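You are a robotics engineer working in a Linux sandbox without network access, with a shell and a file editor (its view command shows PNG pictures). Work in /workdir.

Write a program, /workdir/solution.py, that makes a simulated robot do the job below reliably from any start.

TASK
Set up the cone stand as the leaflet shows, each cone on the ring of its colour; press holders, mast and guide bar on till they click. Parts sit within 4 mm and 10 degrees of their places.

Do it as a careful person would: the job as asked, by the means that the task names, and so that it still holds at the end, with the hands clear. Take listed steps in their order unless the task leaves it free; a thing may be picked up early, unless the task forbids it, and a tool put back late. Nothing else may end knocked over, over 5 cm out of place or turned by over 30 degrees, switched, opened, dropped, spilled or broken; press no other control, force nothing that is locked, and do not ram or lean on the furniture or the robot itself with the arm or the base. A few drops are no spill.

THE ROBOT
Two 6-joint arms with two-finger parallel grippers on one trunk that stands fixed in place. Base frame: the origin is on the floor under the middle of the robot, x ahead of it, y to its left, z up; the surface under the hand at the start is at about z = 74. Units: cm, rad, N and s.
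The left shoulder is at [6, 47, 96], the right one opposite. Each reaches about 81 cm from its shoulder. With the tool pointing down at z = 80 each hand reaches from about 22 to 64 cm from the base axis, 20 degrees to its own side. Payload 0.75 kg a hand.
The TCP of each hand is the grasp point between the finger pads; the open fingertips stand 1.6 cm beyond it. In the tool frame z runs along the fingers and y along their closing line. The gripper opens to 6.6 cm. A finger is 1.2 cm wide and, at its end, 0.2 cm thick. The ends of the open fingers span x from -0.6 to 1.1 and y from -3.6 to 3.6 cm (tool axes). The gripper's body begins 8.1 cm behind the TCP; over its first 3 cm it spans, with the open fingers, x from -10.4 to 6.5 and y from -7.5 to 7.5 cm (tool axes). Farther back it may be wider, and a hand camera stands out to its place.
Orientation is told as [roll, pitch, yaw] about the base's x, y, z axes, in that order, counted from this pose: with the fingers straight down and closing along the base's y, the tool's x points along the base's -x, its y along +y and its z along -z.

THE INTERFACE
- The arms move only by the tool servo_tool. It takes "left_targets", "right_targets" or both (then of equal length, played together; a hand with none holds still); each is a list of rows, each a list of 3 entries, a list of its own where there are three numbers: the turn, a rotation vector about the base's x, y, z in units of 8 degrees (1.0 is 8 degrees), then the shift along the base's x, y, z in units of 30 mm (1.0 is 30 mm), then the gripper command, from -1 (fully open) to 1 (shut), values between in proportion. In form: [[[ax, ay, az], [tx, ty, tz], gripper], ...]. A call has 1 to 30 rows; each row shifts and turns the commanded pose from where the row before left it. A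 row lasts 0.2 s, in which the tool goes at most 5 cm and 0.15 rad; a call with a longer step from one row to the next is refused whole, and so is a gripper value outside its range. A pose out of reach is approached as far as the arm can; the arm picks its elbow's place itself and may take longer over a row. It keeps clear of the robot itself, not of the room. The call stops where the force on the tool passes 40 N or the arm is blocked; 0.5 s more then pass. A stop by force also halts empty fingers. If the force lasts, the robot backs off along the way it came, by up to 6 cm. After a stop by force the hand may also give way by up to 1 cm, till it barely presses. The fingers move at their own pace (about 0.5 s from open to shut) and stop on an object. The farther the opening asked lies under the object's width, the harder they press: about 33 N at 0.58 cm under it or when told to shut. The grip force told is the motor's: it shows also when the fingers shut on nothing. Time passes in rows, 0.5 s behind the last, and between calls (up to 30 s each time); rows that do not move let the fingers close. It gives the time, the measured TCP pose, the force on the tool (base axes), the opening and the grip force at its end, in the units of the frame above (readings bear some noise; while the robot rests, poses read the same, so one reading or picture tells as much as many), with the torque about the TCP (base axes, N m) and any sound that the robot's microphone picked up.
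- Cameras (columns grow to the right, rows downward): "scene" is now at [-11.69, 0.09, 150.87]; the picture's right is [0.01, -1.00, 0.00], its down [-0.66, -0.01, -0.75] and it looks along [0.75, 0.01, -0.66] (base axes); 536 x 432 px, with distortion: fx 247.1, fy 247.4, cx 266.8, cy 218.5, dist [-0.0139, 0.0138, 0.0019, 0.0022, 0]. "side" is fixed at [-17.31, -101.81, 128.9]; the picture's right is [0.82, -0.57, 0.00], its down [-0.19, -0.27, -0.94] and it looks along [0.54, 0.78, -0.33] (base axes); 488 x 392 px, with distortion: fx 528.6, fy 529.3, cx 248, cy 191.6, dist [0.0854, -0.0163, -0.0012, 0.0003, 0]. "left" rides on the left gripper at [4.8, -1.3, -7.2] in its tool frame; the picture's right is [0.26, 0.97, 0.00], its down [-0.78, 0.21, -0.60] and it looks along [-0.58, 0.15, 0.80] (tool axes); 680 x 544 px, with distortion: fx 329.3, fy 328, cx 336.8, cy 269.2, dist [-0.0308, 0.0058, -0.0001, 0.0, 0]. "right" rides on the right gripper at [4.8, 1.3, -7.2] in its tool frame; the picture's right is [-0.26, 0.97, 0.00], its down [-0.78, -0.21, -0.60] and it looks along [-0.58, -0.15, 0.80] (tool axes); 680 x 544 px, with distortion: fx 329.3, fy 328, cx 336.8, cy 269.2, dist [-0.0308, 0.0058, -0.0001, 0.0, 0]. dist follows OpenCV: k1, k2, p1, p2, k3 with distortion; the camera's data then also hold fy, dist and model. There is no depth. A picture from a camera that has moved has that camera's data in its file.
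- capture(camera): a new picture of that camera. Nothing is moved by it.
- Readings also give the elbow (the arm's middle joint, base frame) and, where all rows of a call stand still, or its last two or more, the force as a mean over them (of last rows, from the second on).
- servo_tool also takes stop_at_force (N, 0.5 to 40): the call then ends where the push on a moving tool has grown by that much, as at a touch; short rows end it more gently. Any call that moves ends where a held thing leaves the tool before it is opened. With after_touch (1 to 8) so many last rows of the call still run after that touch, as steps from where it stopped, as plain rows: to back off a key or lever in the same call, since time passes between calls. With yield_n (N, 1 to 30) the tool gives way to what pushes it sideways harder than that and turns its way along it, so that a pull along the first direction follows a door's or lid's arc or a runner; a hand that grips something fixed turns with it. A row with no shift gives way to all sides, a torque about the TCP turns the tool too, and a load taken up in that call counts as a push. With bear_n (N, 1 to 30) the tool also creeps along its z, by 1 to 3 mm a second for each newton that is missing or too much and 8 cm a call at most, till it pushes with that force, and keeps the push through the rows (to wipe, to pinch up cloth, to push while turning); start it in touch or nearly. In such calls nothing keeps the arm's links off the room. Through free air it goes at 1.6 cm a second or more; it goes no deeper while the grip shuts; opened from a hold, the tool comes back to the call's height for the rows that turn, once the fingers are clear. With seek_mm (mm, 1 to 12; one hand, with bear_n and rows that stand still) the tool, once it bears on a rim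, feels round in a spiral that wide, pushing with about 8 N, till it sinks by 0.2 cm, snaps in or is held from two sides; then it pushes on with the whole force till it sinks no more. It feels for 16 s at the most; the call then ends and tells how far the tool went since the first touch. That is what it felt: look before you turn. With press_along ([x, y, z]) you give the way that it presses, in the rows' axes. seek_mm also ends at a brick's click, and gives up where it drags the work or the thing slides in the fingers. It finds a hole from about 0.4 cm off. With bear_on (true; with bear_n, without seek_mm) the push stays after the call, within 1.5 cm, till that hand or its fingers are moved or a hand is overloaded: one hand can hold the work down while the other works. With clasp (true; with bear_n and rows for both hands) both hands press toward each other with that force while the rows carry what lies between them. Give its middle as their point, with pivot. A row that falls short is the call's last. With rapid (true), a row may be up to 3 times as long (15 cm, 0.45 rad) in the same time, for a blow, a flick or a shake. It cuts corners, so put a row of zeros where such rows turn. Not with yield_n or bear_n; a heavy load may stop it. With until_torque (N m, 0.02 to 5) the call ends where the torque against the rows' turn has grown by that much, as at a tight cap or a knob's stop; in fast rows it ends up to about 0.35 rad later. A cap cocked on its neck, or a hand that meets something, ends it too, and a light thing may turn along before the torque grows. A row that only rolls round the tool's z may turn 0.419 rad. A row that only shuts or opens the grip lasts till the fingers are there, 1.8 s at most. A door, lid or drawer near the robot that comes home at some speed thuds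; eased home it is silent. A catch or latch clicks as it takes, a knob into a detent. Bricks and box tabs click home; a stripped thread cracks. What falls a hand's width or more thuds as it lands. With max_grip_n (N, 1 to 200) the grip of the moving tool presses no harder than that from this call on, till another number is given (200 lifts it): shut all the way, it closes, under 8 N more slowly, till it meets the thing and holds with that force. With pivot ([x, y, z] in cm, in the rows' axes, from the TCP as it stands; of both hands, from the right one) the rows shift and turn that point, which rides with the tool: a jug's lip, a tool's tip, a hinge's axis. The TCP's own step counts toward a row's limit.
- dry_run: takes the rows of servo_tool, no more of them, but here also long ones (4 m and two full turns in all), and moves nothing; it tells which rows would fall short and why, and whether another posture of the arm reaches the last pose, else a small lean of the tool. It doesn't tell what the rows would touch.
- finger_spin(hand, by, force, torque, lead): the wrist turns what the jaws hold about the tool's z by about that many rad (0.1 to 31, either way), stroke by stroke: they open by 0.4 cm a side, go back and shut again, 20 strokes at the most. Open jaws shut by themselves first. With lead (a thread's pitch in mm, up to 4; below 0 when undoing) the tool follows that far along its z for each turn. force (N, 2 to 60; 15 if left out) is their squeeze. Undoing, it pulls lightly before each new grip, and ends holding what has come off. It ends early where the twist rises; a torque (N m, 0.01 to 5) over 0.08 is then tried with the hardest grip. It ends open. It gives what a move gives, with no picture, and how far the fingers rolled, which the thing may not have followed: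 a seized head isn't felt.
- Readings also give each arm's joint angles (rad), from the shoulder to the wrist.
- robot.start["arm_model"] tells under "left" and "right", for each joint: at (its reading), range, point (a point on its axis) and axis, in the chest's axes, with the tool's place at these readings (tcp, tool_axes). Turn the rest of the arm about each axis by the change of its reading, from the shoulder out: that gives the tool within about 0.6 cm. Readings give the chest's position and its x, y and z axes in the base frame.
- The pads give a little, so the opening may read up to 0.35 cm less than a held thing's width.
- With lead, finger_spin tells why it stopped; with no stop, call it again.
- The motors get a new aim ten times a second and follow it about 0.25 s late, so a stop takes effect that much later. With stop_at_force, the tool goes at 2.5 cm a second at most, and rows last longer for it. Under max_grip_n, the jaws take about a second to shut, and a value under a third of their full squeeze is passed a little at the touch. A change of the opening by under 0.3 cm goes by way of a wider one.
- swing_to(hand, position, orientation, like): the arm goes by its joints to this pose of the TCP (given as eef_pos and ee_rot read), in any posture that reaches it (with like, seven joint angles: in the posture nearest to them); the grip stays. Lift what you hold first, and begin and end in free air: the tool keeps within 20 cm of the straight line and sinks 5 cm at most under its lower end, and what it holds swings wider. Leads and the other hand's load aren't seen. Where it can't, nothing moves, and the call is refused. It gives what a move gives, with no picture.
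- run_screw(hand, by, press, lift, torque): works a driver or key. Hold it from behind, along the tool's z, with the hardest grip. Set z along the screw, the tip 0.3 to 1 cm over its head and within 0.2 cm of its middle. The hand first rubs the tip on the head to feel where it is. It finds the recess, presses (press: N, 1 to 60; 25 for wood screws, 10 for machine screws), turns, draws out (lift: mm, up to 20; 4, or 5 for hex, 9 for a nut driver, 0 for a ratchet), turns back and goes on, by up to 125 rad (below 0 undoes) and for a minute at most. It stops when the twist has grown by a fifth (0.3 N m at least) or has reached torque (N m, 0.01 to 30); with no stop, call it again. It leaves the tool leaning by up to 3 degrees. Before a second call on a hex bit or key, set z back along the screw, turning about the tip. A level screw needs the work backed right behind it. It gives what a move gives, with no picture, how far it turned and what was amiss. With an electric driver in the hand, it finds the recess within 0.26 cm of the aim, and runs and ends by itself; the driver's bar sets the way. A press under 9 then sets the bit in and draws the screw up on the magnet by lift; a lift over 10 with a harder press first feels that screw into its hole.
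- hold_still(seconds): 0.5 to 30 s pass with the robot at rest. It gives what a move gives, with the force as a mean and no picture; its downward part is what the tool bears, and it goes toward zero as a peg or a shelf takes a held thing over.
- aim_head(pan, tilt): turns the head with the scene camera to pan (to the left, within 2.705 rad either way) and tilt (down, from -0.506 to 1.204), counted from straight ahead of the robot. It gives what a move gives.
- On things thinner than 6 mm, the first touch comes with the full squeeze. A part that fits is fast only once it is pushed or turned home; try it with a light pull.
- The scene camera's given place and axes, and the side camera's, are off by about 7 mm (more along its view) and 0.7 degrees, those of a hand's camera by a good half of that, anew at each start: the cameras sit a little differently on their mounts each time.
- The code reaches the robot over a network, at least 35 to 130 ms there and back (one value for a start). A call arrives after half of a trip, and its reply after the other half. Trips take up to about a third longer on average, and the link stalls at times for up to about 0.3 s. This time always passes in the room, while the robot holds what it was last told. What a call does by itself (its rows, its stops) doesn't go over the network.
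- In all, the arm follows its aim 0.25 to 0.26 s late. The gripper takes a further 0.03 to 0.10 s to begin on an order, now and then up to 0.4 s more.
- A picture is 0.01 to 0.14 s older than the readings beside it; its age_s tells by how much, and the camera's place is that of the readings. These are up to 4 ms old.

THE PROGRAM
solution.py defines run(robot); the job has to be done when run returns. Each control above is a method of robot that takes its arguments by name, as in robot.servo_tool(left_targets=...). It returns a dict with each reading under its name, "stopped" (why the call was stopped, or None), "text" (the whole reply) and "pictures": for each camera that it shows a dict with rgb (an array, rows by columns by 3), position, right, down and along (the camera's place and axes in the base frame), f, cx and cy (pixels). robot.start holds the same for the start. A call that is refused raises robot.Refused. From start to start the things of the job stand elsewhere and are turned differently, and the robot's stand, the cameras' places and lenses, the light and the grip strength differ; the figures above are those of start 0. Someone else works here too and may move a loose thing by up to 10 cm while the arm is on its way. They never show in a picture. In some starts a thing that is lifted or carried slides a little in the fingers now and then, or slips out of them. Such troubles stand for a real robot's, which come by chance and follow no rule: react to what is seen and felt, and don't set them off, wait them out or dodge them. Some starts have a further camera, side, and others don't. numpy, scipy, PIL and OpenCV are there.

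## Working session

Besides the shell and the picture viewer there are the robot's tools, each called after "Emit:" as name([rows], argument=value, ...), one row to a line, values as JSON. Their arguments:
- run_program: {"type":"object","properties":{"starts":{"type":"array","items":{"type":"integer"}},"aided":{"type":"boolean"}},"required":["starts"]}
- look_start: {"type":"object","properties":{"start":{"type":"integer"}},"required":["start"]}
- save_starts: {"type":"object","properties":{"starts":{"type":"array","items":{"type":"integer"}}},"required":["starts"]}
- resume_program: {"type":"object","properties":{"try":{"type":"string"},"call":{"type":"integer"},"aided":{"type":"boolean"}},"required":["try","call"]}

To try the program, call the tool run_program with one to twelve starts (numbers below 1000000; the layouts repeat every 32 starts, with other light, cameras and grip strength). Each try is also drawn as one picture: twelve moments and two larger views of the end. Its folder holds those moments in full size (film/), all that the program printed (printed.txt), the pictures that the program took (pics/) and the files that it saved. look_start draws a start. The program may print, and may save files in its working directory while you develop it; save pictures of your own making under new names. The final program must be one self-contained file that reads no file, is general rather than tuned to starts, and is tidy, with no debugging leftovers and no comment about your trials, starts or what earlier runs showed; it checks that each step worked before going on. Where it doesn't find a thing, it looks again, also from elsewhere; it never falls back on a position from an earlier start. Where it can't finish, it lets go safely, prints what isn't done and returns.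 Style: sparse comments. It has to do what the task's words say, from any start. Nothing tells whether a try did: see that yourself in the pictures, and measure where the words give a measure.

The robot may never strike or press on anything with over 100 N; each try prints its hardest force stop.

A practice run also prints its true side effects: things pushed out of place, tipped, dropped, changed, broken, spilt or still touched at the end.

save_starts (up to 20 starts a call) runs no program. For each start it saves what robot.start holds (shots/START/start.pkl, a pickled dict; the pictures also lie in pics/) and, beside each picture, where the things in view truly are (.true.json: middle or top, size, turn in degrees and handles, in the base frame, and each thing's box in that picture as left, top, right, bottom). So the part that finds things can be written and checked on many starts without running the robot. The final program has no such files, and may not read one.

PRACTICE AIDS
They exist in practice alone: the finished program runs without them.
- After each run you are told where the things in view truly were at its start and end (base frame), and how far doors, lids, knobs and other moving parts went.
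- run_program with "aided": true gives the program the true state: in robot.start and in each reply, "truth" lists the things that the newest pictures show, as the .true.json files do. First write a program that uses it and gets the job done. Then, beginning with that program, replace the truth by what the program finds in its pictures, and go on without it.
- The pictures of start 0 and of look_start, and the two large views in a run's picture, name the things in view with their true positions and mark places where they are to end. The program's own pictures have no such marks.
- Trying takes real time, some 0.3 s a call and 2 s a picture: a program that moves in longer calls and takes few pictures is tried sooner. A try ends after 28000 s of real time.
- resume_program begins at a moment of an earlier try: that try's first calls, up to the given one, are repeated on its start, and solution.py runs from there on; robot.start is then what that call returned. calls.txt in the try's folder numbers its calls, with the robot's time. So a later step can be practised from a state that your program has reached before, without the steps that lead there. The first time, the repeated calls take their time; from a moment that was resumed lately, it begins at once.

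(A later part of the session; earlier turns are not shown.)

```bash
cd /workdir; cat src/f_plan.py src/g_find.py
```

```text
# ---------------------------------------------------------------- choosing grips and viewpoints

BACK = 7.0
PARKED = np.array([0.0, -0.35, 1.75, 0.0, 1.5, 0.0])


def backed(T, d):
    return T @ pose(-d * EZ)


def best_first(scores, count):
    """Indices of the highest finite scores."""
    order = np.argsort(-scores, axis=None)[:count]
    return [np.unravel_index(i, scores.shape) for i in order if np.isfinite(scores.flat[i])]


def rate_stops(room, arm, tools, gap, bodies, lift, back=BACK, slack=0.0):
    """Scores tool poses that the open hand comes to, or leaves, along its fingers; it must also reach lift higher."""
    shape, tools = tools.shape[:-2], tools.reshape(-1, 4, 4)
    stops = arm.solve(np.array([tools, backed(tools, back * 0.4), backed(tools, back), shifted(tools, lift * EZ)]))
    ease = arm.ease(stops).min(0) + slack
    good = np.flatnonzero((ease > 0) & (np.abs(stops - stops[0]).max((0, 2)) < 0.7))
    clear = np.full(len(tools), 1.0)
    for q, wanted in zip(stops, (0, 0.1, 0.4)):
        if len(good):
            clear[good] = np.minimum(clear[good], room.clearance(arm, q[good], gap, bodies) - wanted + 1.5 * slack)
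            good = good[clear[good] > 0]
    scores = np.full(len(tools), -np.inf)
    scores[good] = np.sqrt(ease[good]) + 2 * np.sqrt(clear[good]) - 0.1 * np.abs(stops[0, good, 3])
    return scores.reshape(shape)


def rate_picks(room, arm, part):
    """Scores, by grip and turn, for taking a part from where it lies."""
    kind = part.kind
    tools = part.T @ kind.turns @ (kind.grips @ pose(-0.4 * ~kind.firm[:, None] * EZ))[:, None]
    return rate_stops(room, arm, tools, kind.wide, room.bodies(), 4.5) + kind.likings[:, None] / 2


def rate_seats(room, arm, part, seat):
    """Scores, by grip and turn, for lowering a part into a seat and letting go of it."""
    kind = part.kind
    bodies = room.bodies([part]) + [(kind.solids, seat)]
    scores = rate_stops(room, arm, seat @ kind.turns @ kind.grips[:, None], kind.narrow, bodies, kind.entry + 2.2, 4.5)
    return scores + np.where(kind.firm, kind.likings / 2, -np.inf)[:, None]


def best_turn(room, arm, part, seat):
    """The turn in which the part, as it is held now, goes best into the seat; None if in none."""
    kind = part.kind
    tools = seat @ kind.turns @ inv(part.local)
    for slack in (0, 0.2):
        scores = rate_stops(room, arm, tools, kind.narrow, room.bodies([part]), kind.entry + 2.2, 4.5, slack)
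        if np.isfinite(scores).any():
            return kind.turns[scores.argmax()]
    return None


def plan_handover(room, giver, part, held, wishes):
    """Where to hold a part out and how the other hand takes it: (score, giver's joints, grip, turn), or None.

    held is the giver's grip, wishes are scores for the taker's grips."""
    kind, taker = part.kind, giver.other
    turns = np.arange(0, len(kind.turns), 1 + len(kind.turns) // 12)
    pairs = np.array([(g, t) for g, in best_first(wishes, 24 if kind.round else 200) for t in turns]).reshape(-1, 2)
    if not len(pairs):
        return None
    grips = kind.turns[pairs[:, 1]] @ kind.grips[pairs[:, 0]]
    mine, theirs = (hand_balls(arm.side, kind.wide) for arm in (giver, taker))
    gaps = np.min([apart(apply(backed(grips, d), theirs[:, :3]), theirs[:, 3] + theirs[:, 4],
                         apply(held, mine[:, :3]), mine[:, 3] + mine[:, 4]) for d in (0, 3)], 0)
    own = np.min([distances([(kind.solids, pose())], apply(backed(grips, d), theirs[:, :3]), 9) - theirs[:, 3] - theirs[:, 4]
                  for d in (0, 3)], (0, 2))
    worth = np.where((gaps > 0.5) & (own > 0.1), wishes[pairs[:, 0]] + np.minimum(gaps, 2.5) / 2, -np.inf)
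    chosen = [i for i, in best_first(worth, 60)]
    if not chosen:
        return None
    pairs, grips, worth = pairs[chosen], grips[chosen], worth[chosen]

    base = room.errors.frame()[:3, 3]
    spots = np.c_[room.random.uniform(max(base[0] - 21, 27), base[0] - 3, 2500), room.random.uniform(-14, 14, 2500),
                  room.random.uniform(90, 106, 2500)]
    R = Rotation.from_quat(room.random.normal(size=(2500, 4))).as_matrix()
    stations = pose(spots - R @ kind.middle, R)
    q = giver.solve(stations @ held)
    ease = np.minimum(giver.ease(q), giver.ease(giver.solve(backed(stations @ held, 5))))
    stations, q, ease, spots = (a[ease > 0.3] for a in (stations, q, ease, spots))
    if not len(q):
        return None
    bodies = room.bodies([part])
    clear = room.clearance(giver, q, kind.wide, bodies, held, kind.shell)
    tools = stations[:, None] @ grips
    taking = np.minimum(taker.ease(taker.solve(tools)), taker.ease(taker.solve(backed(tools, BACK))))
    scores = worth + taking + (ease - spots[:, 2] / 20 + 4.5 - 0.15 * np.abs(q[:, 3]))[:, None]
    for s, g in best_first(np.where((taking > 0.3) & (clear > 2.2)[:, None], scores, -np.inf), 40):
        there = room.standing(giver, q[s])
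        stops = taker.solve(np.array([backed(tools[s, g], d) for d in (0, 3, BACK)]))
        arms = apart(*(a[:, -12:] if a.ndim > 1 else a[-12:] for a in taker.balls(stops, kind.wide)), *there)
        if np.ptp(stops, axis=0).max() < 0.7 and arms.min() > 1.5 \
                and room.clearance(taker, stops, kind.wide, bodies).min() > 2:
            return scores[s, g], q[s], pairs[g, 0], pairs[g, 1]
    return None


def plan_rests(room, arm, part):
    """Poses, best first, in which the held part can be put down in a free place."""
    kind, count = part.kind, 6000
    rests = np.array([R for R, _ in kind.rests if abs(R[2, 2]) > 0.99 or abs(R[2, 2]) < 0.3])
    upright = rests[:, 2, 2] > 0.99
    spin = room.random.integers(2, size=count) * np.pi if kind is BAR_KIND else room.random.uniform(0, 2 * np.pi, count)
    odds = np.where(upright, 1 / max(upright.sum(), 1), 0.5 / len(rests))
    R = rests[room.random.choice(len(rests), count, p=odds / odds.sum())] @ about(2, spin)
    T = pose(apply(room.board, room.random.uniform([-14, -42, 0], [14, 42, 0], (count, 3))) - R @ kind.middle, R)
    P = apply(T, np.concatenate([piece.points[::2] for piece in part.pieces]))
    T[:, 2, 3] += room.ground(P[:, 0]) - P[..., 2].min(1)
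    T = T[arm.ease(arm.solve(T @ inv(part.local))) > 0.1][:700]
    if not len(T):
        return []
    P = apply(T, kind.shell[:, :3])
    level = np.ptp([room.ground(P + d) for d in ring(1.5, n=4)], axis=(0, 2)) == 0
    free = distances(room.obstacles([part]), P, 5).min(1)
    scores = rate_stops(room, arm, T @ inv(part.local), kind.narrow, room.bodies([part]), 4, 4.5)
    scores = np.where(level & (free > 2), scores + free / 3 + 2 * T[:, 2, 2], -np.inf)
    return [T[i] for i, in best_first(scores, 14)]


def plan_view(room, arm, points, distance, along, insist=1.0):
    """Joints from which the hand camera sees the points, from about that far and along about that direction."""
    target, eye = points.mean(0), arm.mount[:3, 3]
    sight = arm.mount[:3, :3] @ unit(np.array([0, -0.3, 1]))
    heading, tilt, roll, scale = (a.ravel() for a in np.meshgrid(
        np.arange(0, 360, 15), np.arange(0, 91, 15), (0, 60, -60, 120, -120, 180), (0.85, 1, 1.25, 1.6)))
    R = about(2, heading * DEG) @ about(1, np.pi - tilt * DEG) @ about(2, roll * DEG)
    tools = pose(target - (R @ (eye + (distance * scale)[:, None] * sight)[..., None])[..., 0], R)
    q = arm.solve(tools)
    scores = np.minimum(arm.ease(q), 0.6) + 2 * insist * (R @ sight) @ unit(along) - 2 * np.abs(np.log(scale))
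    scores = np.where(arm.ease(q) > 0.1, scores - 0.08 * np.abs(q - arm.q).sum(1), -np.inf)
    chosen = [i for i, in best_first(scores, 500)]
    if not chosen:
        return None
    tools, q, scores = tools[chosen], q[chosen], scores[chosen]
    bodies, other = room.bodies(), room.standing(arm.other)
    clear = room.clearance(arm, q, arm.gap, bodies, other=other)
    if clear.max() < 1.5:
        return None
    tools, q, scores = (a[clear >= min(clear.max(), 2.2)] for a in (tools, q, scores))
    local, eyes = apply(inv(tools), points), apply(tools, [eye])
    C = apply(inv(arm.mount), local)
    seen = (np.abs(C[..., :2]) < C[..., 2:] * [0.9, 0.7]).all(-1)
    for piece in finger_model(arm.gap)[1]:
        seen &= ~piece.hides(eye, local.reshape(-1, 3), 0.2).reshape(seen.shape)
    rays = points[:, None] + unit(eyes - points)[:, :, None] * np.r_[1.8:8:1.0, 8.5:0.8 * distance:1.5][:, None]
    seen &= distances(bodies, rays, 0.5).min(-1) > 0.05
    seen &= apart(rays.reshape(seen.size, -1, 3), 0, other[0], other[1] - 0.3).reshape(seen.shape) > 0
    return q[np.argmax(scores + 5 * seen.mean(1))]


# ---------------------------------------------------------------- finding things anywhere in a picture

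BOARD_COLOUR = np.array([175, 140, 106])
LACKS = {"yellow": (-0.15, -0.05, 1), "green": (1, 0.5, 0.92), "red": (0.15, 0.93, 1), "blue": (1, 0.58, 0.08)}


def grown(mask, pixels):
    return cv2.dilate(mask, cv2.getStructuringElement(cv2.MORPH_ELLIPSE, (2 * int(pixels) + 1,) * 2))


def likeness_at(view, look, X):
    uv = view.project(X)
    return sample(view.likeness(look), uv) * view.open_at(uv)


def guess_base(view):
    """The pose in which the base's four colour rings, each with white round it, best match the picture."""
    step = 0.4
    xs, ys = np.arange(24, 82, step), np.arange(-45, 45, step)
    grid = np.stack([*np.meshgrid(xs, ys, indexing="ij"), np.full((len(xs), len(ys)), BASE_Z)], -1)
    plan, radius = np.log(sample(view.rgb, view.project(grid)) + 6), np.hypot(*np.mgrid[-11:12, -11:12]) * step

    def mean(image, inner, outer):
        band = ((radius > inner) & (radius < outer)).astype(np.float32)
        return cv2.filter2D(image, -1, band / band.sum())

    lack = mean(plan, 3.7, 4.4) - mean(plan, 2.4, 3.1)
    white = mean(likeness_at(view, "white", grid), 3.7, 4.4) * soft(np.linalg.norm(lack, axis=-1), 0.02, 0.15)
    rings = {colour: white * soft(unit(lack) @ unit(np.array(LACKS[colour])), 0.85, 0.97) for colour in COLOURS}
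    best = 1.1, None
    for yaw in np.arange(-180, 180, 2) * DEG:
        total = sum(np.roll(rings[colour], np.round([y * np.sin(yaw) / step, -y * np.cos(yaw) / step]).astype(int), (0, 1))
                    for colour, y in PIN_Y.items())
        total = cv2.GaussianBlur(total, (0, 0), 1.5)
        if total.max() > best[0]:
            best = total.max(), pose(grid.reshape(-1, 3)[total.argmax()], about(2, yaw))
    return best[1]


def colour_gain(view, board):
    """Gains that give the bare board its usual colour in this camera."""
    uv = view.project(apply(board, block(np.arange(-13, 14.0), np.r_[-29:-16, 17:30], [0])))
    uv = uv[view.open_at(uv)]
    if len(uv) < 100:
        return view.gain
    colours = sample(view.rgb, uv[None])[0]
    colours = colours[np.abs(np.log(colours + 6) - np.median(np.log(colours + 6), 0)).max(1) < 0.2]
    return view.gain * BOARD_COLOUR / np.median(colours, 0) if len(colours) > 60 else view.gain


def find_board(view, base):
    """The board that the base stands on."""
    T = base @ pose([-5.5, 0, BOARD_Z - BASE_Z])
    fit = fit_model([view], BOARD, T, spread((2, 2, 0.05), (0.1, 0.1, 3)), [(BASE_BODY, base)], (12, 8, 5, 3, 2))
    return fit.T if fit.support > 0.6 and np.linalg.norm(between(T, fit.T)[:3]) > 2 else T


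def find_leaflet(view, board):
    """The leaflet's pose, by its white face against the table."""
    x, y, yaw = (a.ravel() for a in np.meshgrid(np.arange(12, 45, 1.5), np.arange(-30, 31, 1.5), np.arange(-40, 41, 5) * DEG))
    T = board @ pose(np.c_[x, y, np.full(len(x), TABLE_Z - BOARD_Z)], about(2, yaw) @ about(1, LEAFLET_LEAN))
    rim = lambda d: np.r_[block([0], np.linspace(-18, 18, 7), (d, 29.7 - d)), block([0], both(21 - d), (4, 11, 18, 25))]
    inside, outside = (likeness_at(view, "white", apply(T, rim(d))).mean(1) for d in (1, -2))
    best = np.argmax(inside - outside)
    if inside[best] - outside[best] < 0.2:
        raise Trouble("the leaflet wasn't found")
    return fit_model([view], LEAFLET, T[best], spread((2, 2, 0.1), (0.3, 1, 5)), (), (6, 4, 2)).T


def filled(view, pieces, T, others):
    """How much of a model's visible face has its look."""
    X, _, K = outline(view, pieces, T, others)
    shares = []
    for k in np.unique(K):
        if pieces[k].look in COLOURS + ("dark",):
            inner = 0.6 * X[K == k] + 0.4 * pieces[k].points.mean(0)
            shares += list(sample(view.likeness(pieces[k].look), view.project(apply(T, inner))[None])[0])
    return np.mean(shares) if len(shares) > 5 else 0.5


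def marked(view, pieces, T):
    """From -1 to 1: whether the holes that face the camera show."""
    shown = []
    for piece in pieces:
        if piece.look == "darker":
            middle = piece.points.mean(0)
            inner, outer = (view.project(apply(T, middle + k * (piece.points - middle))) for k in (0.5, 1.25 + 0.3 / np.ptp(piece.points[:, 0])))
            if unit(view.eye - apply(T, middle)) @ T[:3, :3] @ piece.facing > 0.3 and view.open_at(outer).all():
                inner, outer = (sample(view.likeness("level"), uv[None]).mean() for uv in (inner, outer))
                shown.append(2 * soft(outer - inner, 0.05, 0.3) - 1)
    return np.mean(shown) if shown else 0.0


def resting(room, part, R, eye, sight):
    """The pose with this turn in which the part has its middle on a line of sight and lies on the ground."""
    P, height = (np.concatenate([p.points for p in part.pieces]) - part.kind.middle) @ R.T, BOARD_Z + 2
    for _ in range(3):
        middle = eye + sight * (height - eye[2]) / min(sight[2], -1e-3)
        height = (room.ground(middle + P) - P[:, 2]).max()
    middle = eye + sight * (height - eye[2]) / min(sight[2], -1e-3)
    return pose(middle - R @ part.kind.middle, R)


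def match_shape(view, room, part, evidence, spot):
    """The poses, with their likings, in which a part that rests near a spot best covers the evidence."""
    kind = part.kind
    body = [p for p in part.pieces if p.facing is None and p.look != "grey"]
    small, cut = view.patch(spot, 1.05 * kind.length + 1, min(45 / kind.length + 1.5, 7))
    evidence = cut(evidence)
    placed = lambda R, pixel: resting(room, part, R, view.eye, small.rays(pixel)[0])

    def match(R, liking, pixel):
        shape = cv2.erode(small.paint(small.blank(), body, placed(R, pixel)), np.ones((2, 2)))
        u, v, w, h = cv2.boundingRect(shape)
        if not w:
            return -np.inf, 0, R, liking, pixel
        sums = cv2.matchTemplate(evidence, shape[v:v + h, u:u + w].astype(np.float32), cv2.TM_CCORR)
        _, most, _, at = cv2.minMaxLoc(sums)
        return most * liking, most / shape.sum(), R, liking, pixel + np.array(at) - [u, v]

    score, chosen = lambda trial: trial[0], []
    for trial in sorted((match(R, liking, small.project(spot)) for R, liking in kind.rests), key=score, reverse=True):
        if len(chosen) < 5 and all(kind.differ(trial[2], other[2]) > 0.24 for other in chosen):
            chosen.append(trial)
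    chosen = [max((match(about(2, a * DEG) @ R, liking, pixel) for a in (-3.5, -1.7, 0, 1.7, 3.5)), key=score)
              for _, _, R, liking, pixel in chosen]
    most = max(map(score, chosen))
    return [(placed(R, pixel), liking) for covered, share, R, liking, pixel in chosen if covered > 0.7 * most and share > 0.25]


def find_part(view, room, part, others, unseen, count=1):
    """Fits of a part wherever it lies in the picture, best first. unseen masks what tells nothing."""
    kind, found = part.kind, []
    evidence = (view.likeness(part.look) * 1.7 - 0.7) * (unseen == 0)
    scale = view.K[0, 0] / (view.eye[2] - BOARD_Z)
    peaks = cv2.GaussianBlur(evidence, (0, 0), kind.width * scale / 4)
    for _ in range(count + 3):
        _, most, _, at = cv2.minMaxLoc(peaks)
        if most < 0.25 or sum(fit.support > 0.65 for fit in found) >= count:
            break
        fits = []
        for T, liking in match_shape(view, room, part, evidence, view.at_height(at, BOARD_Z + kind.width / 2)[0]):
            cov = moved_cov(np.linalg.inv(spread((1, 1, 0.4 if kind.round else 1), 7)), -T[:3, :3] @ kind.middle)
            fit = fit_model([view], part.pieces, T, np.linalg.inv(cov), others, (np.clip(scale, 4, 14), 5, 3, 2, 2))
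            if fit.count > 12 and fit.support > 0.45 and filled(view, part.pieces, fit.T, others) > 0.45:
                fit.mark=marked(view, part.pieces, fit.T)
                fits.append(((fit.support + 0.1 * marked(view, part.pieces, fit.T)) * liking * fit.count ** 0.3, fit))
        cv2.circle(peaks, at, int(max(kind.width, 5) * scale * 0.6), 0, -1)
        if fits:
            found.append(max(fits, key=lambda pair: pair[0])[1])
            taken = grown(view.paint(view.blank(), part.pieces, found[-1].T), 0.5 * scale + 1) > 0
            peaks[taken], evidence[taken] = 0, np.minimum(evidence[taken], 0)
    return sorted(found, key=lambda fit: -fit.support * fit.count ** 0.3)


def find_clues(view, unseen):
    """Points on the table round each patch that is unlike wood, the largest patch first."""
    odd = cv2.morphologyEx(((view.likeness("odd") > 0.5) & (unseen == 0)).astype(np.uint8), cv2.MORPH_CLOSE, np.ones((3, 3)))
    _, labels, stats, _ = cv2.connectedComponentsWithStats(odd)
    clues = []
    for k in 1 + np.argsort(-stats[1:, cv2.CC_STAT_AREA]):
        pixels = np.argwhere(labels == k)[:, ::-1]
        if len(pixels) >= 14:
            clues.append(view.at_height(pixels[np.random.default_rng(0).permutation(len(pixels))[:24]], BOARD_Z + 2))
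    return clues
```

```bash
cd /workdir; cat src/h_job.py src/i_job.py
```

```text
# ---------------------------------------------------------------- seeing and moving

class Rig:
    """Both arms with their cameras, and what they know of the room."""

    def __init__(self, robot):
        self.robot, self.errors = robot, Errors()
        self.left, self.right = self.arms = [Arm(robot, name, self.errors) for name in ("left", "right")]
        self.left.other, self.right.other = self.right, self.left
        self.holders = [Part("a holder", HOLDER_KIND, HOLDER, "dark") for _ in COLOURS]
        self.cones = [Part(f"the {colour} cone", CONE_KIND, cone_model(colour), colour) for colour in COLOURS]
        self.mast, self.bar = Part("the mast", MAST_KIND, MAST, "steel"), Part("the guide bar", BAR_KIND, BAR, "dark")
        self.parts = self.holders + self.cones + [self.mast, self.bar]
        self.room = Room(self.errors, self.parts)
        self.head_error, self.head_gain = pose(), 1.0
        self.base_touched = self.base_lost = False

    def lose(self, part):
        for arm in self.arms:
            if arm.load is part:
                arm.load = None
        part.forget()
        self.room.unsure = True

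    def hiders(self, arm=None, but=None):
        things = [(p.pieces, p.T) for p in self.parts if p.known and p is not but]
        things += [(a.cover(), a.tool()) for a in self.arms if a is not arm]
        return things + [(BASE + BASE_BODY, self.errors.frame())] * (but is not None)

    def unseen(self, view, arm, look):
        """Masks what is no table, or shows something known that might be taken for a part of that look."""
        mask = view.blank()
        alike = [p for p in BASE if p.look in (look, "any", "darker")] + BASE_BODY * (look in ("steel", "odd"))
        things = [(alike, self.errors.frame()), (LEAFLET, self.room.leaflet), (PLATFORM, self.head_error)]
        for pieces, T in things + [(p.pieces, p.T) for p in self.parts if p.known]:
            view.paint(mask, pieces, T)
        for a in self.arms:
            for centre, radius in list(zip(*self.room.standing(a)))[-7 if a is arm else 0:]:
                if view.depth(centre) > radius:
                    at, size = view.project(centre).clip(-9e3, 9e3), (radius + 1) * view.K[0, 0] / view.depth(centre)
                    cv2.circle(mask, at.astype(int).tolist(), int(size), 1, -1)
        pixels = np.stack(np.meshgrid(np.arange(0, view.width, 4), np.arange(0, view.height, 4)), -1)
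        x, y, _ = apply(inv(self.room.board), view.at_height(pixels, TABLE_Z)).T
        beside = ((x < -19.3) | (x > 60) | (np.abs(y) > 67)).astype(np.uint8).reshape(pixels.shape[:2])
        beside = cv2.resize(beside, None, fx=4, fy=4)[:view.height, :view.width]
        return grown(mask, 0.3 * view.K[0, 0] / (view.eye[2] - BOARD_Z) + 1.5) | view.blocked | beside

    def shift_room(self, D):
        """Keeps the room in step with a better idea of where the untouched base stands."""
        self.room.board, self.room.leaflet, self.head_error = D @ self.room.board, D @ self.room.leaflet, D @ self.head_error
        for part in self.parts:
            if part.loose:
                part.put(D @ part.T)

    def sight_base(self, arm, view):
        """Learns from the base in a hand's picture. None if too little of it should show."""
        B, others = self.errors.frame(), self.hiders(arm)
        X = outline(view, BASE, B, others)[0]
        if len(X) < 60:
            return None
        cov = moved_cov(self.errors.base_cov(arm), B[:3, :3] @ X.mean(0))
        reach = np.clip(3 * np.sqrt(np.trace(cov[:3, :3])) * view.K[0, 0] / view.depth(apply(B, X.mean(0))), 6, 75)
        for reach in (reach, 50) if reach < 30 else (reach,):
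            start = best_shift(view, BASE, B, others, reach) if reach > 8 else B
            steps = (20, 14, 9, 5, 3, 2, 2) if reach > 20 else (7, 4, 2, 2)
            fit = fit_model([view], BASE, start, spread(2, 4), others, steps, B)
            if fit.support > 0.55 and fit.count > 45:
                learnt = self.errors.learn(arm, fit)
                if not learnt and fit.support > 0.7 and fit.count > 100:
                    self.base_touched = True
                    self.errors.doubt_base(1.5, 5)
                    self.errors.moved_far(arm)
                    learnt = self.errors.learn(arm, fit)
                if not self.base_touched:
                    self.shift_room(self.errors.frame() @ inv(B))
                view.T = arm.tool() @ arm.mount
                return learnt
        self.base_lost = self.base_lost or (len(X) > 250 and fit.support < 0.35)
        return False

    def measure(self, part, view, arm, doubts):
        """Fits a part, allowing for ever more doubt (cm, degrees). None if too little of it should show."""
        T, others = part.T, self.hiders(arm, part)
        X = outline(view, part.pieces, T, others)[0]
        if len(X) < 25:
            return None
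        axes, lever, best = np.kron(np.eye(2), T[:3, :3]), X.mean(0), Fit(T, None)
        for shift, twist in doubts:
            cov = part.cov + moved_cov(np.linalg.inv(spread(shift, twist)), -lever)
            reach = 2 * np.sqrt(np.trace(moved_cov(cov, lever)[:3, :3])) * view.K[0, 0] / view.depth(apply(T, lever))
            fit = search_model(view, part.pieces, T, np.linalg.inv(axes @ cov @ axes.T), others, np.clip(reach, 4, 60))
            if fit.support > best.support + 0.08 and filled(view, part.pieces, fit.T, others) > 0.4:
                best = fit
            if best.support > 0.7:
                break
        self.last_fit = best
        if best.support < 0.45 or best.count < 18:
            if part.loose and len(X) > 40 and filled(view, part.pieces, T, others) < 0.2:
                self.lose(part)
            return False
        part.put(best.T, part.bearer)
        part.cov = axes.T @ np.linalg.inv(best.info) @ axes
        return True

    def look(self, arm, *wanted):
        """Takes a hand's picture and learns from it; its found tells which parts were about where expected."""
        view = arm.capture()
        view.base, view.found = self.sight_base(arm, view), {}
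        for part in self.parts:
            if part.known and part.bearer is arm:
                view.found[part] = self.measure(part, view, arm, [(0.05, 0.7), (0.3, 4), (0.8, 12)])
            elif part.known and (part in wanted or part.bearer is arm.other):
                view.found[part] = self.measure(part, view, arm, [(0.3, 2), (0.9, 10)])
            elif part.loose and view.depth(part.middle) < 35:
                view.found[part] = self.measure(part, view, arm, [(0.25 if view.base else 0.5, 1.5)])
        return view

    def check(self, arm, went):
        if arm.load and arm.gap < 0.25:
            part = arm.load
            self.lose(part)
            raise Trouble(f"{part.name} slipped out of the hand")
        if not went:
            raise Trouble(f"the {arm.name} arm was stopped: {arm.reply['stopped'] or 'out of reach'}")

    def travel(self, arm, goal):
        chain = self.room.route(arm, goal)
        if chain is None:
            raise Trouble(f"no free way for the {arm.name} arm")
        path = []
        for a, b in zip(chain, chain[1:]):
            count = int(np.abs((b - a) * [1.5, 1.5, 1.2, 0.8, 0.8, 0.6]).max() / (0.07 if arm.load else 0.1)) + 3
            ramp = np.cumsum(np.minimum(np.minimum(np.arange(count), np.arange(count)[::-1]) + 1, 3))
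            path += list(a + (b - a) * (ramp / ramp[-1])[:, None])
        went = arm.follow(path)
        if np.abs(chain[-1] - chain[0]).max() > 0.12:
            self.errors.moved_far(arm)
        self.check(arm, went)

    def slide(self, arm, *goals, pace=1.2, **options):
        """Goes along straight lines through the poses."""
        path = np.concatenate([arm.line(b, pace, a) for a, b in zip((None,) + goals, goals)])
        if arm.ease(path).min() < min(arm.ease(arm.q), -0.25) - 0.05 or np.abs(np.diff(path, axis=0)).max(initial=0) > 0.5:
            raise Trouble(f"the {arm.name} arm can't reach")
        self.check(arm, arm.follow(path, **options))

    def park(self, arm):
        if np.abs(arm.q - PARKED).max() > 0.1:
            self.travel(arm, PARKED)

    def view(self, arm, points, distance, along, *wanted, insist=1.0):
        q = plan_view(self.room, arm, points, distance, np.array(along, float), insist)
        if q is None:
            raise Trouble(f"no place for the {arm.name} camera")
        self.travel(arm, q)
        return self.look(arm, *wanted)

    def calibrate(self, arm):
        """Finds how the hand's camera truly sits, trying again before another background if need be."""
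        pic = self.robot.start.get("pictures", {}).get(arm.name)
        for waist in (0.3, 0, 0.6, None):
            view = View(pic or self.robot.capture(camera=arm.name)["pictures"][arm.name])
            arm.mount, support = find_mount(view, arm.told, arm.gap)
            if support > 0.6 or waist is None:
                break
            pic = self.travel(arm, PARKED + [waist, 0, 0, 0, 0, 0])

    def overview(self, tilt=0.88):
        """The head camera's picture, with the arms out of the way."""
        for arm in self.arms[::-1]:
            self.park(arm)
        self.robot.aim_head(pan=0, tilt=tilt)
        view = View(self.robot.capture(camera="scene")["pictures"]["scene"], self.head_gain)
        view.T = self.head_error @ view.read
        return view

    def find_base(self):
        """Finds the base anywhere, and at first the board and the leaflet too; then both hands look at it."""
        for tilt in (0.88, 0.7, 1.05):
            view = self.overview(tilt)
            B = guess_base(view)
            if B is not None:
                break
        else:
            raise Trouble("the base wasn't found")
        B = fit_model([view], BASE, B, spread((1, 1, 0.05), (0.1, 0.1, 3)), (), (3, 2, 2)).T
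        self.errors.place_base(B, 1.5, 1.5)
        if self.room.board is None:
            board = find_board(view, B)
            self.head_gain = colour_gain(view, board)
            self.room.leaflet, self.room.board = find_leaflet(view.regained(self.head_gain), board), board
        else:
            self.base_touched = True
        self.base_lost, seen = False, 0
        for arm in self.arms:
            self.park(arm.other)
            for middle, distance, along in ((-9, 30, (0.3, 0.2 * arm.side, -1)), (-7, 19, (0.5, arm.side, -0.75))):
                points = np.concatenate([ring(3, 0, arm.side * middle + y, 5) for y in both(0.15 * distance)])
                view = self.view(arm, apply(self.errors.frame(), points), distance, along)
                seen += bool(view.base)
                if distance > 25:
                    arm.gain = colour_gain(view, self.room.board)
                    self.identify(view.regained(arm.gain), arm)
        if seen < 2:
            self.base_lost = True
            raise Trouble("the hands didn't see the base")

    def identify(self, view, arm):
        """Finds, in a hand's picture, the missing parts that it shows whole."""
        glimpsed = view.blank()
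        for group in [[cone] for cone in self.cones] + [self.holders, [self.bar], [self.mast]]:
            missing = [part for part in group if not part.known]
            if not missing:
                continue
            part = missing[0]
            unseen = self.unseen(view, arm, part.look) | grown(glimpsed, 4)
            for fit in find_part(view, self.room, part, self.hiders(arm, part), unseen, len(missing)):
                P = apply(fit.T, part.kind.shell[:, :3])
                shown = view.open_at(view.project(P), 6)
                whole = shown.mean() > 0.95 if part.kind.round else shown.mean() > 0.75 and shown[[0, 19]].all()
                if missing and whole and fit.support > 0.55 and fit.count > 22 and view.depth(P).mean() < 55:
                    missing[0].put(fit.T)
                    missing.pop(0).blur(0.35, 4)
                view.paint(glimpsed, part.pieces, fit.T)
        self.room.unsure = self.room.unsure and not all(part.known for part in self.parts)

    def search(self, needed):
        """Looks for missing parts where the head camera shows something, and for needed ones all over the table."""
        scene = self.overview()
        for attempt, (distance, lean) in enumerate(((28, 0.15), (22, -0.3), (33, 0.4))):
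            self.room.unsure = True
            looked = np.zeros((1, 3))
            for _ in range(14):
                if all(part.known for part in (needed if attempt else self.parts)):
                    break
                clues = find_clues(scene, self.unseen(scene, None, "odd"))
                if attempt == 2:
                    clues += [apply(self.room.board, ring(9, 1, y, 8) + x * EX) for y in (40, 14, -14, -40) for x in (-8, 14)]
                clues = [c for c in clues if np.linalg.norm(looked - c.mean(0), axis=1).min() > 3]
                if not clues:
                    break
                middle = self.errors.x[1]
                last = self.left if np.abs(self.left.q - PARKED).max() > 0.1 else self.right
                clue = next((c for c in clues if (c[:, 1].mean() - middle) * last.side < 8), clues[0])
                arm = last if (clue[:, 1].mean() - middle) * last.side < 8 else last.other
                looked = np.r_[looked, [clue.mean(0)]]
                self.park(arm.other)
                points = np.r_[clue, 1.3 * clue - 0.3 * clue.mean(0), ring(4, n=8) + clue.mean(0)]
                q = plan_view(self.room, arm, points, distance, np.array([lean, 0.2 * arm.side, -1]))
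                if q is not None:
                    self.travel(arm, q)
                    self.identify(self.look(arm), arm)
        self.room.unsure = False
        for part in needed:
            if not part.known:
                raise Trouble(f"{part.name} wasn't found")


# ---------------------------------------------------------------- the job

class Job(Rig):
    def seat(self, part):
        return self.errors.frame() @ part.seat

    def take(self, arm, part, grip):
        """Grips a part, lying or held out, after a look from close by. False if it wasn't where it was thought."""
        kind, giver = part.kind, part.bearer if part.bearer in self.arms else None
        arm.grip(kind.wide)
        planned = part.T @ grip
        self.travel(arm, arm.solve(backed(planned, BACK)))
        if not self.look(arm).found[part]:
            return False
        goal = part.T @ grip
        self.slide(arm, backed(goal, 4.5), backed(goal, 1.2))
        self.slide(arm, goal, pace=0.6)
        if arm.settle(goal, 0.3, 2) > 0.9:
            raise Trouble(f"the hand didn't get to {part.name}")
        arm.grip(0)
        part.put(part.T, arm)
        part.local[1, 3] -= apply(part.local, apply(grip, PINCH))[1]
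        part.blur(0.25, 3)
        arm.load = part
        if giver:
            giver.load = None
            giver.grip(kind.wide)
            self.slide(giver, backed(giver.tool(), 5))
        else:
            self.slide(arm, shifted(arm.tool(), 4 * EZ))
        return True

    def choose_pick(self, part):
        """The arm and grip that take a part to its seat, at once or by way of the other hand."""
        kind, options = part.kind, []
        there = {arm: rate_seats(self.room, arm, part, self.seat(part)).max(1) for arm in self.arms}
        for arm in self.arms:
            here = rate_picks(self.room, arm, part)
            direct = here + there[arm][:, None]
            options += [(direct[g, k], arm, g, k) for g, k in best_first(direct, 1)]
            for g, in best_first(here.max(1), 12 if kind is not HOLDER_KIND else 0):
                k = here[g].argmax()
                plan = plan_handover(self.room, arm, part, kind.turns[k] @ kind.grips[g], there[arm.other])
                if plan:
                    options.append((here[g, k] + there[arm.other][plan[2]] - 2.0, arm, g, k))
            options += [(here[g, k] - 10, arm, g, k) for g, k in best_first(here, 1)]
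        if not options:
            return None
        score, arm, g, k = max(options, key=lambda option: option[0])
        return score, arm, kind.turns[k] @ kind.grips[g]

    def hand_over(self, giver, part):
        kind, taker = part.kind, giver.other
        wishes = rate_seats(self.room, taker, part, self.seat(part)).max(1)
        plan = plan_handover(self.room, giver, part, inv(part.local), wishes) \
            or plan_handover(self.room, giver, part, inv(part.local), kind.likings)
        if plan is None:
            raise Trouble(f"no way to pass {part.name} on")
        _, q, g, k = plan
        self.travel(giver, q)
        self.look(giver)
        if not self.take(taker, part, kind.turns[k] @ kind.grips[g]):
            raise Trouble(f"{part.name} wasn't seen in the other hand")
        self.park(giver)

    def raised(self, part, height, aside=(0, 0)):
        """The tool's pose that has the part so far above its seat."""
        return shifted(self.seat(part), np.r_[aside, height]) @ inv(part.local)

    def offset(self, part):
        return part.T[:3, 3] - self.seat(part)[:3, 3]

    def watch(self, arm, part):
        """Brings the free hand's camera before the place where the part meets its seat."""
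        B, mouth = self.errors.frame(), self.seat(part)[:3, 3] + part.kind.entry * EZ
        points = mouth + np.concatenate([ring(0.7, z, n=4) for z in (-0.5, 1, 2.5)])
        if part is self.mast:
            points = np.r_[points, apply(B, np.r_[ring(3.4, 0, 4.8, 6), ring(3.4, 0, -4.8, 6)])]
        along = (1, 0.15 * arm.side, -0.55) if part is self.mast else (1, 0.8 * arm.side, 0)
        return self.view(arm, points, 17, along, 3)

    def centre(self, arm, part, height, aside, within):
        self.slide(arm, self.raised(part, height, aside), pace=0.6)
        for _ in range(3):
            miss = self.offset(part) - np.r_[aside, height]
            if np.hypot(*miss[:2]) < within and abs(miss[2]) < 0.25:
                break
            self.check(arm, arm.follow([arm.solve(shifted(arm.tool(), -miss))]))

    def press(self, arm, part):
        """Pushes straight down, harder each time, till the part clicks."""
        for force in (3, 6, 9, 13, 17, 22, 27):
            if "snap" in arm.heard:
                break
            T = part.T
            strain = arm.strain(-force * EZ, T[:3, 3])
            aim = arm.solve(pose(T[:3, 3], self.seat(part)[:3, :3]) @ inv(part.local))
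            aim += strain + np.clip(2 * strain, -arm.play, arm.play)
            if not arm.send(list(np.linspace(arm.aim, aim, 4)[1:]) + [aim]):
                break
        arm.send([arm.q] * 2)
        return "snap" in arm.heard

    def insert(self, arm, part):
        kind = part.kind
        self.travel(arm, arm.solve(self.raised(part, kind.entry + 2)))
        self.look(arm)
        if not kind.round:
            self.watch(arm.other, part)
        arm.heard.clear()
        for aside in ((0, 0), (0, 0), (0.2, 0), (-0.2, 0), (0, 0.2), (0, -0.2)):
            self.centre(arm, part, kind.entry + 0.45, aside, 0.12)
            self.slide(arm, self.raised(part, max(kind.entry - 1, 0.2), self.offset(part)[:2] * 0 + aside), pace=0.3, free=False)
            if self.offset(part)[2] < kind.entry - 0.45:
                break
            self.centre(arm, part, kind.entry + 0.8, (0, 0), 1)
            self.look(arm if kind.round else arm.other)
        else:
            raise Trouble(f"{part.name} didn't find its seat")
        if self.offset(part)[2] > 1.6:
            self.slide(arm, self.raised(part, 1.0), pace=0.5, free=False)
        if kind.clicks:
            self.press(arm, part)
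        else:
            self.slide(arm, self.raised(part, 0), pace=0.4, free=False)
        self.errors.doubt_base(0.15, 0.4)
        arm.grip(kind.narrow)
        arm.load = None
        part.put(self.seat(part), self.errors)
        part.fitted = True
        self.slide(arm, backed(arm.tool(), 4.5))

    def fit(self, part):
        for _ in range(3):
            score, arm, grip = self.choose_pick(part)
            self.park(arm.other)
            if self.take(arm, part, grip):
                break
        else:
            raise Trouble("not taken")
        self.look(arm)
        for _ in range(3):
            turn = best_turn(self.room, part.bearer, part, self.seat(part))
            if turn is not None:
                part.seat = part.seat @ turn
                return self.insert(part.bearer, part)
            self.hand_over(part.bearer, part)
```

```bash
cd /workdir; cat xlib.py; echo ------; cat sim.py; echo ------; cat dev.py; echo -----; cat mk.sh; cat e9.py; cat lv.py; cat t11.py
```

```text
import pickle, time
np.set_printoptions(precision=2,suppress=True,linewidth=170)
LOG=[]; T0=time.time(); SPENT={}
class Spy:
    def __init__(s,r): s._r=r; s.start=r.start; s.Refused=r.Refused; s.note(r.start); s.cap=None; s.n=0
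    def note(s,rep): s.last=rep.get('truth') or getattr(s,'last',[])
    def __getattr__(s,n):
        f=getattr(s._r,n)
        def g(**k):
            t=time.time(); rep=f(**k); s.note(rep); s.n+=1; SPENT[n]=SPENT.get(n,0)+time.time()-t
            if n=='capture': s.cap=rep
            if rep.get('heard') or rep.get('stopped'): print('    >> heard',rep.get('heard'),'stopped',rep.get('stopped'))
            return rep
        return g
def tr(rig,name,near=None):
    c=[t for t in rig.robot.last if name in t['name']]
    if not c: return None
    t=c[0] if near is None else min(c,key=lambda t:np.linalg.norm(np.array(t['centre'])-near))
    return t['centre'],t['tilt'],t['yaw']
def trp(rig,part):
    n,m={HOLDER_KIND:('holder',2.1),CONE_KIND:('overlock',5.3),MAST_KIND:('mast',12.6),BAR_KIND:('bar',.85)}[part.kind]
    c=apply(part.T,[0,0,m]); t=tr(rig,n,c); b=tr(rig,'stand base')
    if not t: return ''
    s=f'true {t[0]} tilt {t[1]} yaw {t[2]} est-true {c-t[0]}'
    return s+(f' base {b[0][:2]} {b[2]} est {rig.errors.x[:2]}' if b else '')
def truth_survey(rig,T):
    b=[t for t in T if t['name']=='stand base'][0]['centre']; B=pose([b[0],b[1],77.5]); rig.errors.place_base(B,0,0)
    rig.room.furnish(pose([b[0]-5.5,b[1],75.3]),([Solid((0,15),both(30),(0,27))],pose([b[0]+13,b[1],74],about(1,.33))))
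    H=sorted([t for t in T if t['name']=='cone holder'],key=lambda t:-t['centre'][1])
    for p,t in zip(rig.holders,H): p.put(pose(np.array(t['centre'])-[0,0,2.1])); p.blur(.5,5)
    C=sorted([t for t in T if t['name']=='overlock cone'],key=lambda t:-t['centre'][1])
    return B,C
_look=Rig.look
def look(self,arm,tag=''):
    W=arm.tool(); t0=time.process_time(); v=_look(self,arm); m=between(W,arm.tool())
    print('  look',len(LOG),arm.name,tag,'base',v.base,m[:3],np.degrees(m[3:]),' '.join(p.name.split()[1][:3]+'+-'[not f] for p,f in v.found.items() if f is not None),f'{time.process_time()-t0:.1f}s')
    for a in self.arms:
        if a.load and self.robot.last: print('       ',trp(self,a.load))
    LOG.append(dict(tag=tag,cam=arm.name,pic=dict(self.robot.cap['pictures'][arm.name]),T=v.T,tool=arm.tool(),gap=arm.gap,truth=self.robot.last,B=self.errors.frame(),parts=[p.T if p.known else None for p in self.parts],other=(arm.other.tool(),arm.other.gap)))
    return v
Rig.look=look
def trace(cls,name,after=None):
    f=getattr(cls,name)
    def g(self,*a,**k):
        d=' '.join(x.name for x in a if hasattr(x,'name'))
        if not after: print(f'[{self.robot.n} t{max(x.reply["clock"] for x in self.arms):.0f} r{time.time()-T0:.0f}] {name} {d}')
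        r=f(self,*a,**k)
        if after: print(f'    {name} {d}:',after(self,r,*a))
        return r
    setattr(cls,name,g)
def held(s,r,arm,*a):
    return f"F {arm.reply[arm.name+'_contact_force']} gap {arm.gap}"+(f' off {s.offset(arm.load)} '+(trp(s,arm.load) if s.robot.last else '') if arm.load and np.linalg.norm(s.offset(arm.load))<7 else '')
for n in ('fit','take','hand_over','insert'): trace(Job,n)
for n in ('slide','centre','press'): trace(Job,n,held)
trace(Job,'choose_pick',lambda s,r,p:r and f'{r[0]:.2f} {r[1].name} pinch {apply(r[2],PINCH)} z {r[2][:3,2]} toolz {(p.T@r[2])[:3,2]}')
def rep(a,goal=None,tag=''):
    r=a.reply; m=between(goal,a.tool()) if goal is not None else np.zeros(6)
    print(f"{tag:8s}{a.name[0]} t{r['clock']} miss",m[:3],np.degrees(m[3:]).round(1),'F',r[a.name+'_contact_force'],'gap',a.gap,r['stopped'] or '',a.heard); a.heard=[]
def run(robot):
    rig=Job(Spy(robot))
    try: main(rig)
    finally: pickle.dump(LOG,open('log.pkl','wb')); print('real',SPENT,time.time()-T0,'cpu',time.process_time())
------
# offline stand-in robot for planner tests
from dev import *
exec(open('xlib.py').read())
class Fake:
    Refused=Exception
    def __init__(s,n): s.start=start(n); s.start['truth']=things(n)
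def rig_for(n):
    rig=Rig(Spy(Fake(n)))
    for a in rig.arms:
        v=View(rig.robot.start['pictures'][a.name]); a.mount=inv(a.told)@v.read; a.q=PARKED.copy()
    return rig
------
import pickle, json, glob, sys, time
from mont import mont
for f in sorted(glob.glob('/workdir/src/*.py')): exec(compile(open(f).read(),f,'exec'))
np.set_printoptions(precision=2,suppress=True,linewidth=170)
def things(s):
    T={}
    for c in ['scene','left','right','side']:
        for t in json.load(open(f'/workdir/shots/{s}/pics/000_{c}.true.json'))['things']: T[(t['name'],tuple(t['centre']))]=t
    return list(T.values())
def start(s): return pickle.load(open(f'/workdir/shots/{s}/start.pkl','rb'))
def rdT(rd,h): return pose(rd[h+'_eef_pos'],Rotation.from_euler('xyz',rd[h+'_ee_rot']).as_matrix()@np.diag([-1.,1,-1]))
def show(view,models,z=1,box=None,gain=.7,others=(),flip=True):
    im=(255*(view.rgb[...,::-1].clip(0,255)/255.)**gain).astype(np.uint8)
    if box is not None and len(box)==3:
        c=view.project(np.array(box[0],float)); w,h=box[1:]; x0=int(np.clip(c[0]-w/2,0,view.width-w)); y0=int(np.clip(c[1]-h/2,0,view.height-h)); box=(x0,y0,x0+w,y0+h)
    x0,y0,x1,y1=box or (0,0,view.width,view.height)
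    im=cv2.resize(im[y0:y1,x0:x1],None,fx=z,fy=z,interpolation=cv2.INTER_CUBIC)
    for pieces,T in models:
        X,N,K=outline(view,pieces,T,others)
        if not len(X): continue
        uv=view.project(apply(T,X)); off,q=find_edges(view,pieces,K,uv,N,2)
        for u,o,qq in zip(uv,off,q):
            cv2.circle(im,tuple(np.round(((u-[x0,y0]+.5)*z-.5)*16).astype(int)),16,(0,255,0) if qq>.15 and abs(o)<1.2 else (255,0,255),-1,cv2.LINE_AA,4)
    return cv2.rotate(im,cv2.ROTATE_180) if flip else im
def logview(l):
    v=View(l['pic']); v.T=inv(l['tool'])@l['T']; v.paint(v.blocked,finger_model(l['gap'])[1],np.eye(4)); v.blocked=cv2.dilate(v.blocked,np.ones((7,7))); v.T=l['T']; return v
MODELS=[HOLDER]*4+[cone_model(c) for c in COLOURS]+[MAST,BAR]
def logshow(l,z=1,box=None,gain=.65):
    return show(logview(l),[(BASE,l['B'])]+[(m,T) for m,T in zip(MODELS,l['parts']) if T is not None],z,box,gain)
def log(run): return pickle.load(open(glob.glob(f'/workdir/runs/{run}*/log.pkl')[0],'rb'))
-----
#!/bin/bash
cat src/*.py xlib.py $1 > solution.py
def main(rig):
    room=rig.room; robot=rig.robot; out={'truth0':robot.start.get('truth')}
    for a in rig.arms: rig.calibrate(a)
    rig.errors.place_base(pose([50,0,0]),0,0)
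    room.fixtures=[([Solid(both(300),both(300),(0,87)),Solid((55,99),both(40),(0,101))],pose())]
    for a in rig.arms[::-1]: rig.park(a)
    robot.aim_head(pan=0,tilt=0.88)
    cap=robot.capture(camera='scene'); pic=cap['pictures']['scene']; out['scene']=dict(pic=dict(pic),truth=cap.get('truth'),q=[a.q for a in rig.arms]); LOG.append(out)
    v=View(pic); B=guess_base(v); B=fit_model([v],BASE,B,spread((1,1,.05),(.1,.1,3)),(),(3,2,2)).T
    rig.errors.place_base(B,1.5,1); board=find_board(v,B)
    room.furnish(board,([Solid((0,15),both(30),(0,27))],B@pose([12,0,-3.5],about(1,.4))))
    room.fixtures.append(([Solid(both(300),both(300),(0,87))],pose()))
    for a in rig.arms:
        pts=apply(B,np.r_[block((-23,-10,3,18),-a.side*np.array([18,30,42]),[-2]),block((-22,-10,-3,3),(-12,-4,4,12),[0])])
        rig.view(a,pts,40,(0.2,0,-1)); print(a.name,np.degrees(a.q),a.tool()[:3,3])
        if a is rig.left: rig.park(a)
from dev import *
L=log(sys.argv[1]); idx=[int(i) for i in sys.argv[2].split(',')]; z=float(sys.argv[3]) if len(sys.argv)>3 else .9
mont([logshow(L[i],z) for i in idx],'v/a.png',3 if z<1 else 2,labels=idx)
from sim import *
for n in (10,1,31,25,28,14,21,0):
    rig=rig_for(n); B,C=truth_survey(rig,things(n)); room=rig.room
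    for h,c,col in zip(rig.holders,rig.cones,COLOURS):
        h.put(B@pose([0,PIN_Y[col],0])); c.put(B@pose([0,PIN_Y[col],.28]))
    rig.mast.put(B@pose([-10.5,12.7,-.9],about(0,np.pi/2))); rig.bar.put(B@pose([-16.3,0,-2]))
    print(n,B[:2,3])
    for part,seat in ((rig.mast,B@pose([0,0,.1])),(rig.bar,B@pose([0,0,24.3]))):
        t0=time.time(); S={}
        for a in rig.arms:
            here=rate_picks(room,a,part); there=rate_seats(room,a,part,seat); S[a]=here,there.max(1)
            tot=here+there.max(1)[:,None]; b=best_first(tot,1)
            msg=''
            if b:
                g,k=b[0]; G=part.kind.grips[g]; msg=f'score {tot[g,k]:.2f} pinch {apply(G,PINCH)} pickz {(part.T@part.kind.turns[k]@G)[:3,2]} seatz {(seat@part.kind.turns[there[g].argmax()]@G)[:3,2]} camup {(seat@G)[2,0]>0}'
            print('  ',part.name,a.name,np.isfinite(here).sum(),np.isfinite(there).sum(),np.isfinite(tot).sum(),msg,f'{time.time()-t0:.1f}')
        if part is rig.bar:
            for a in rig.arms:
                b=best_first(S[a][0],1)
                if b:
                    g,k=b[0]; t0=time.time(); r=plan_handover(room,a,part,part.kind.turns[k]@part.kind.grips[g],S[a.other][1])
                    print('     handover from',a.name,apply(part.kind.grips[g],PINCH),r and (r[0],np.degrees(r[1]),apply(part.kind.grips[r[2]],PINCH),part.kind.grips[r[2]][:3,2]),f'{time.time()-t0:.1f}')
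        part.put(seat)
```

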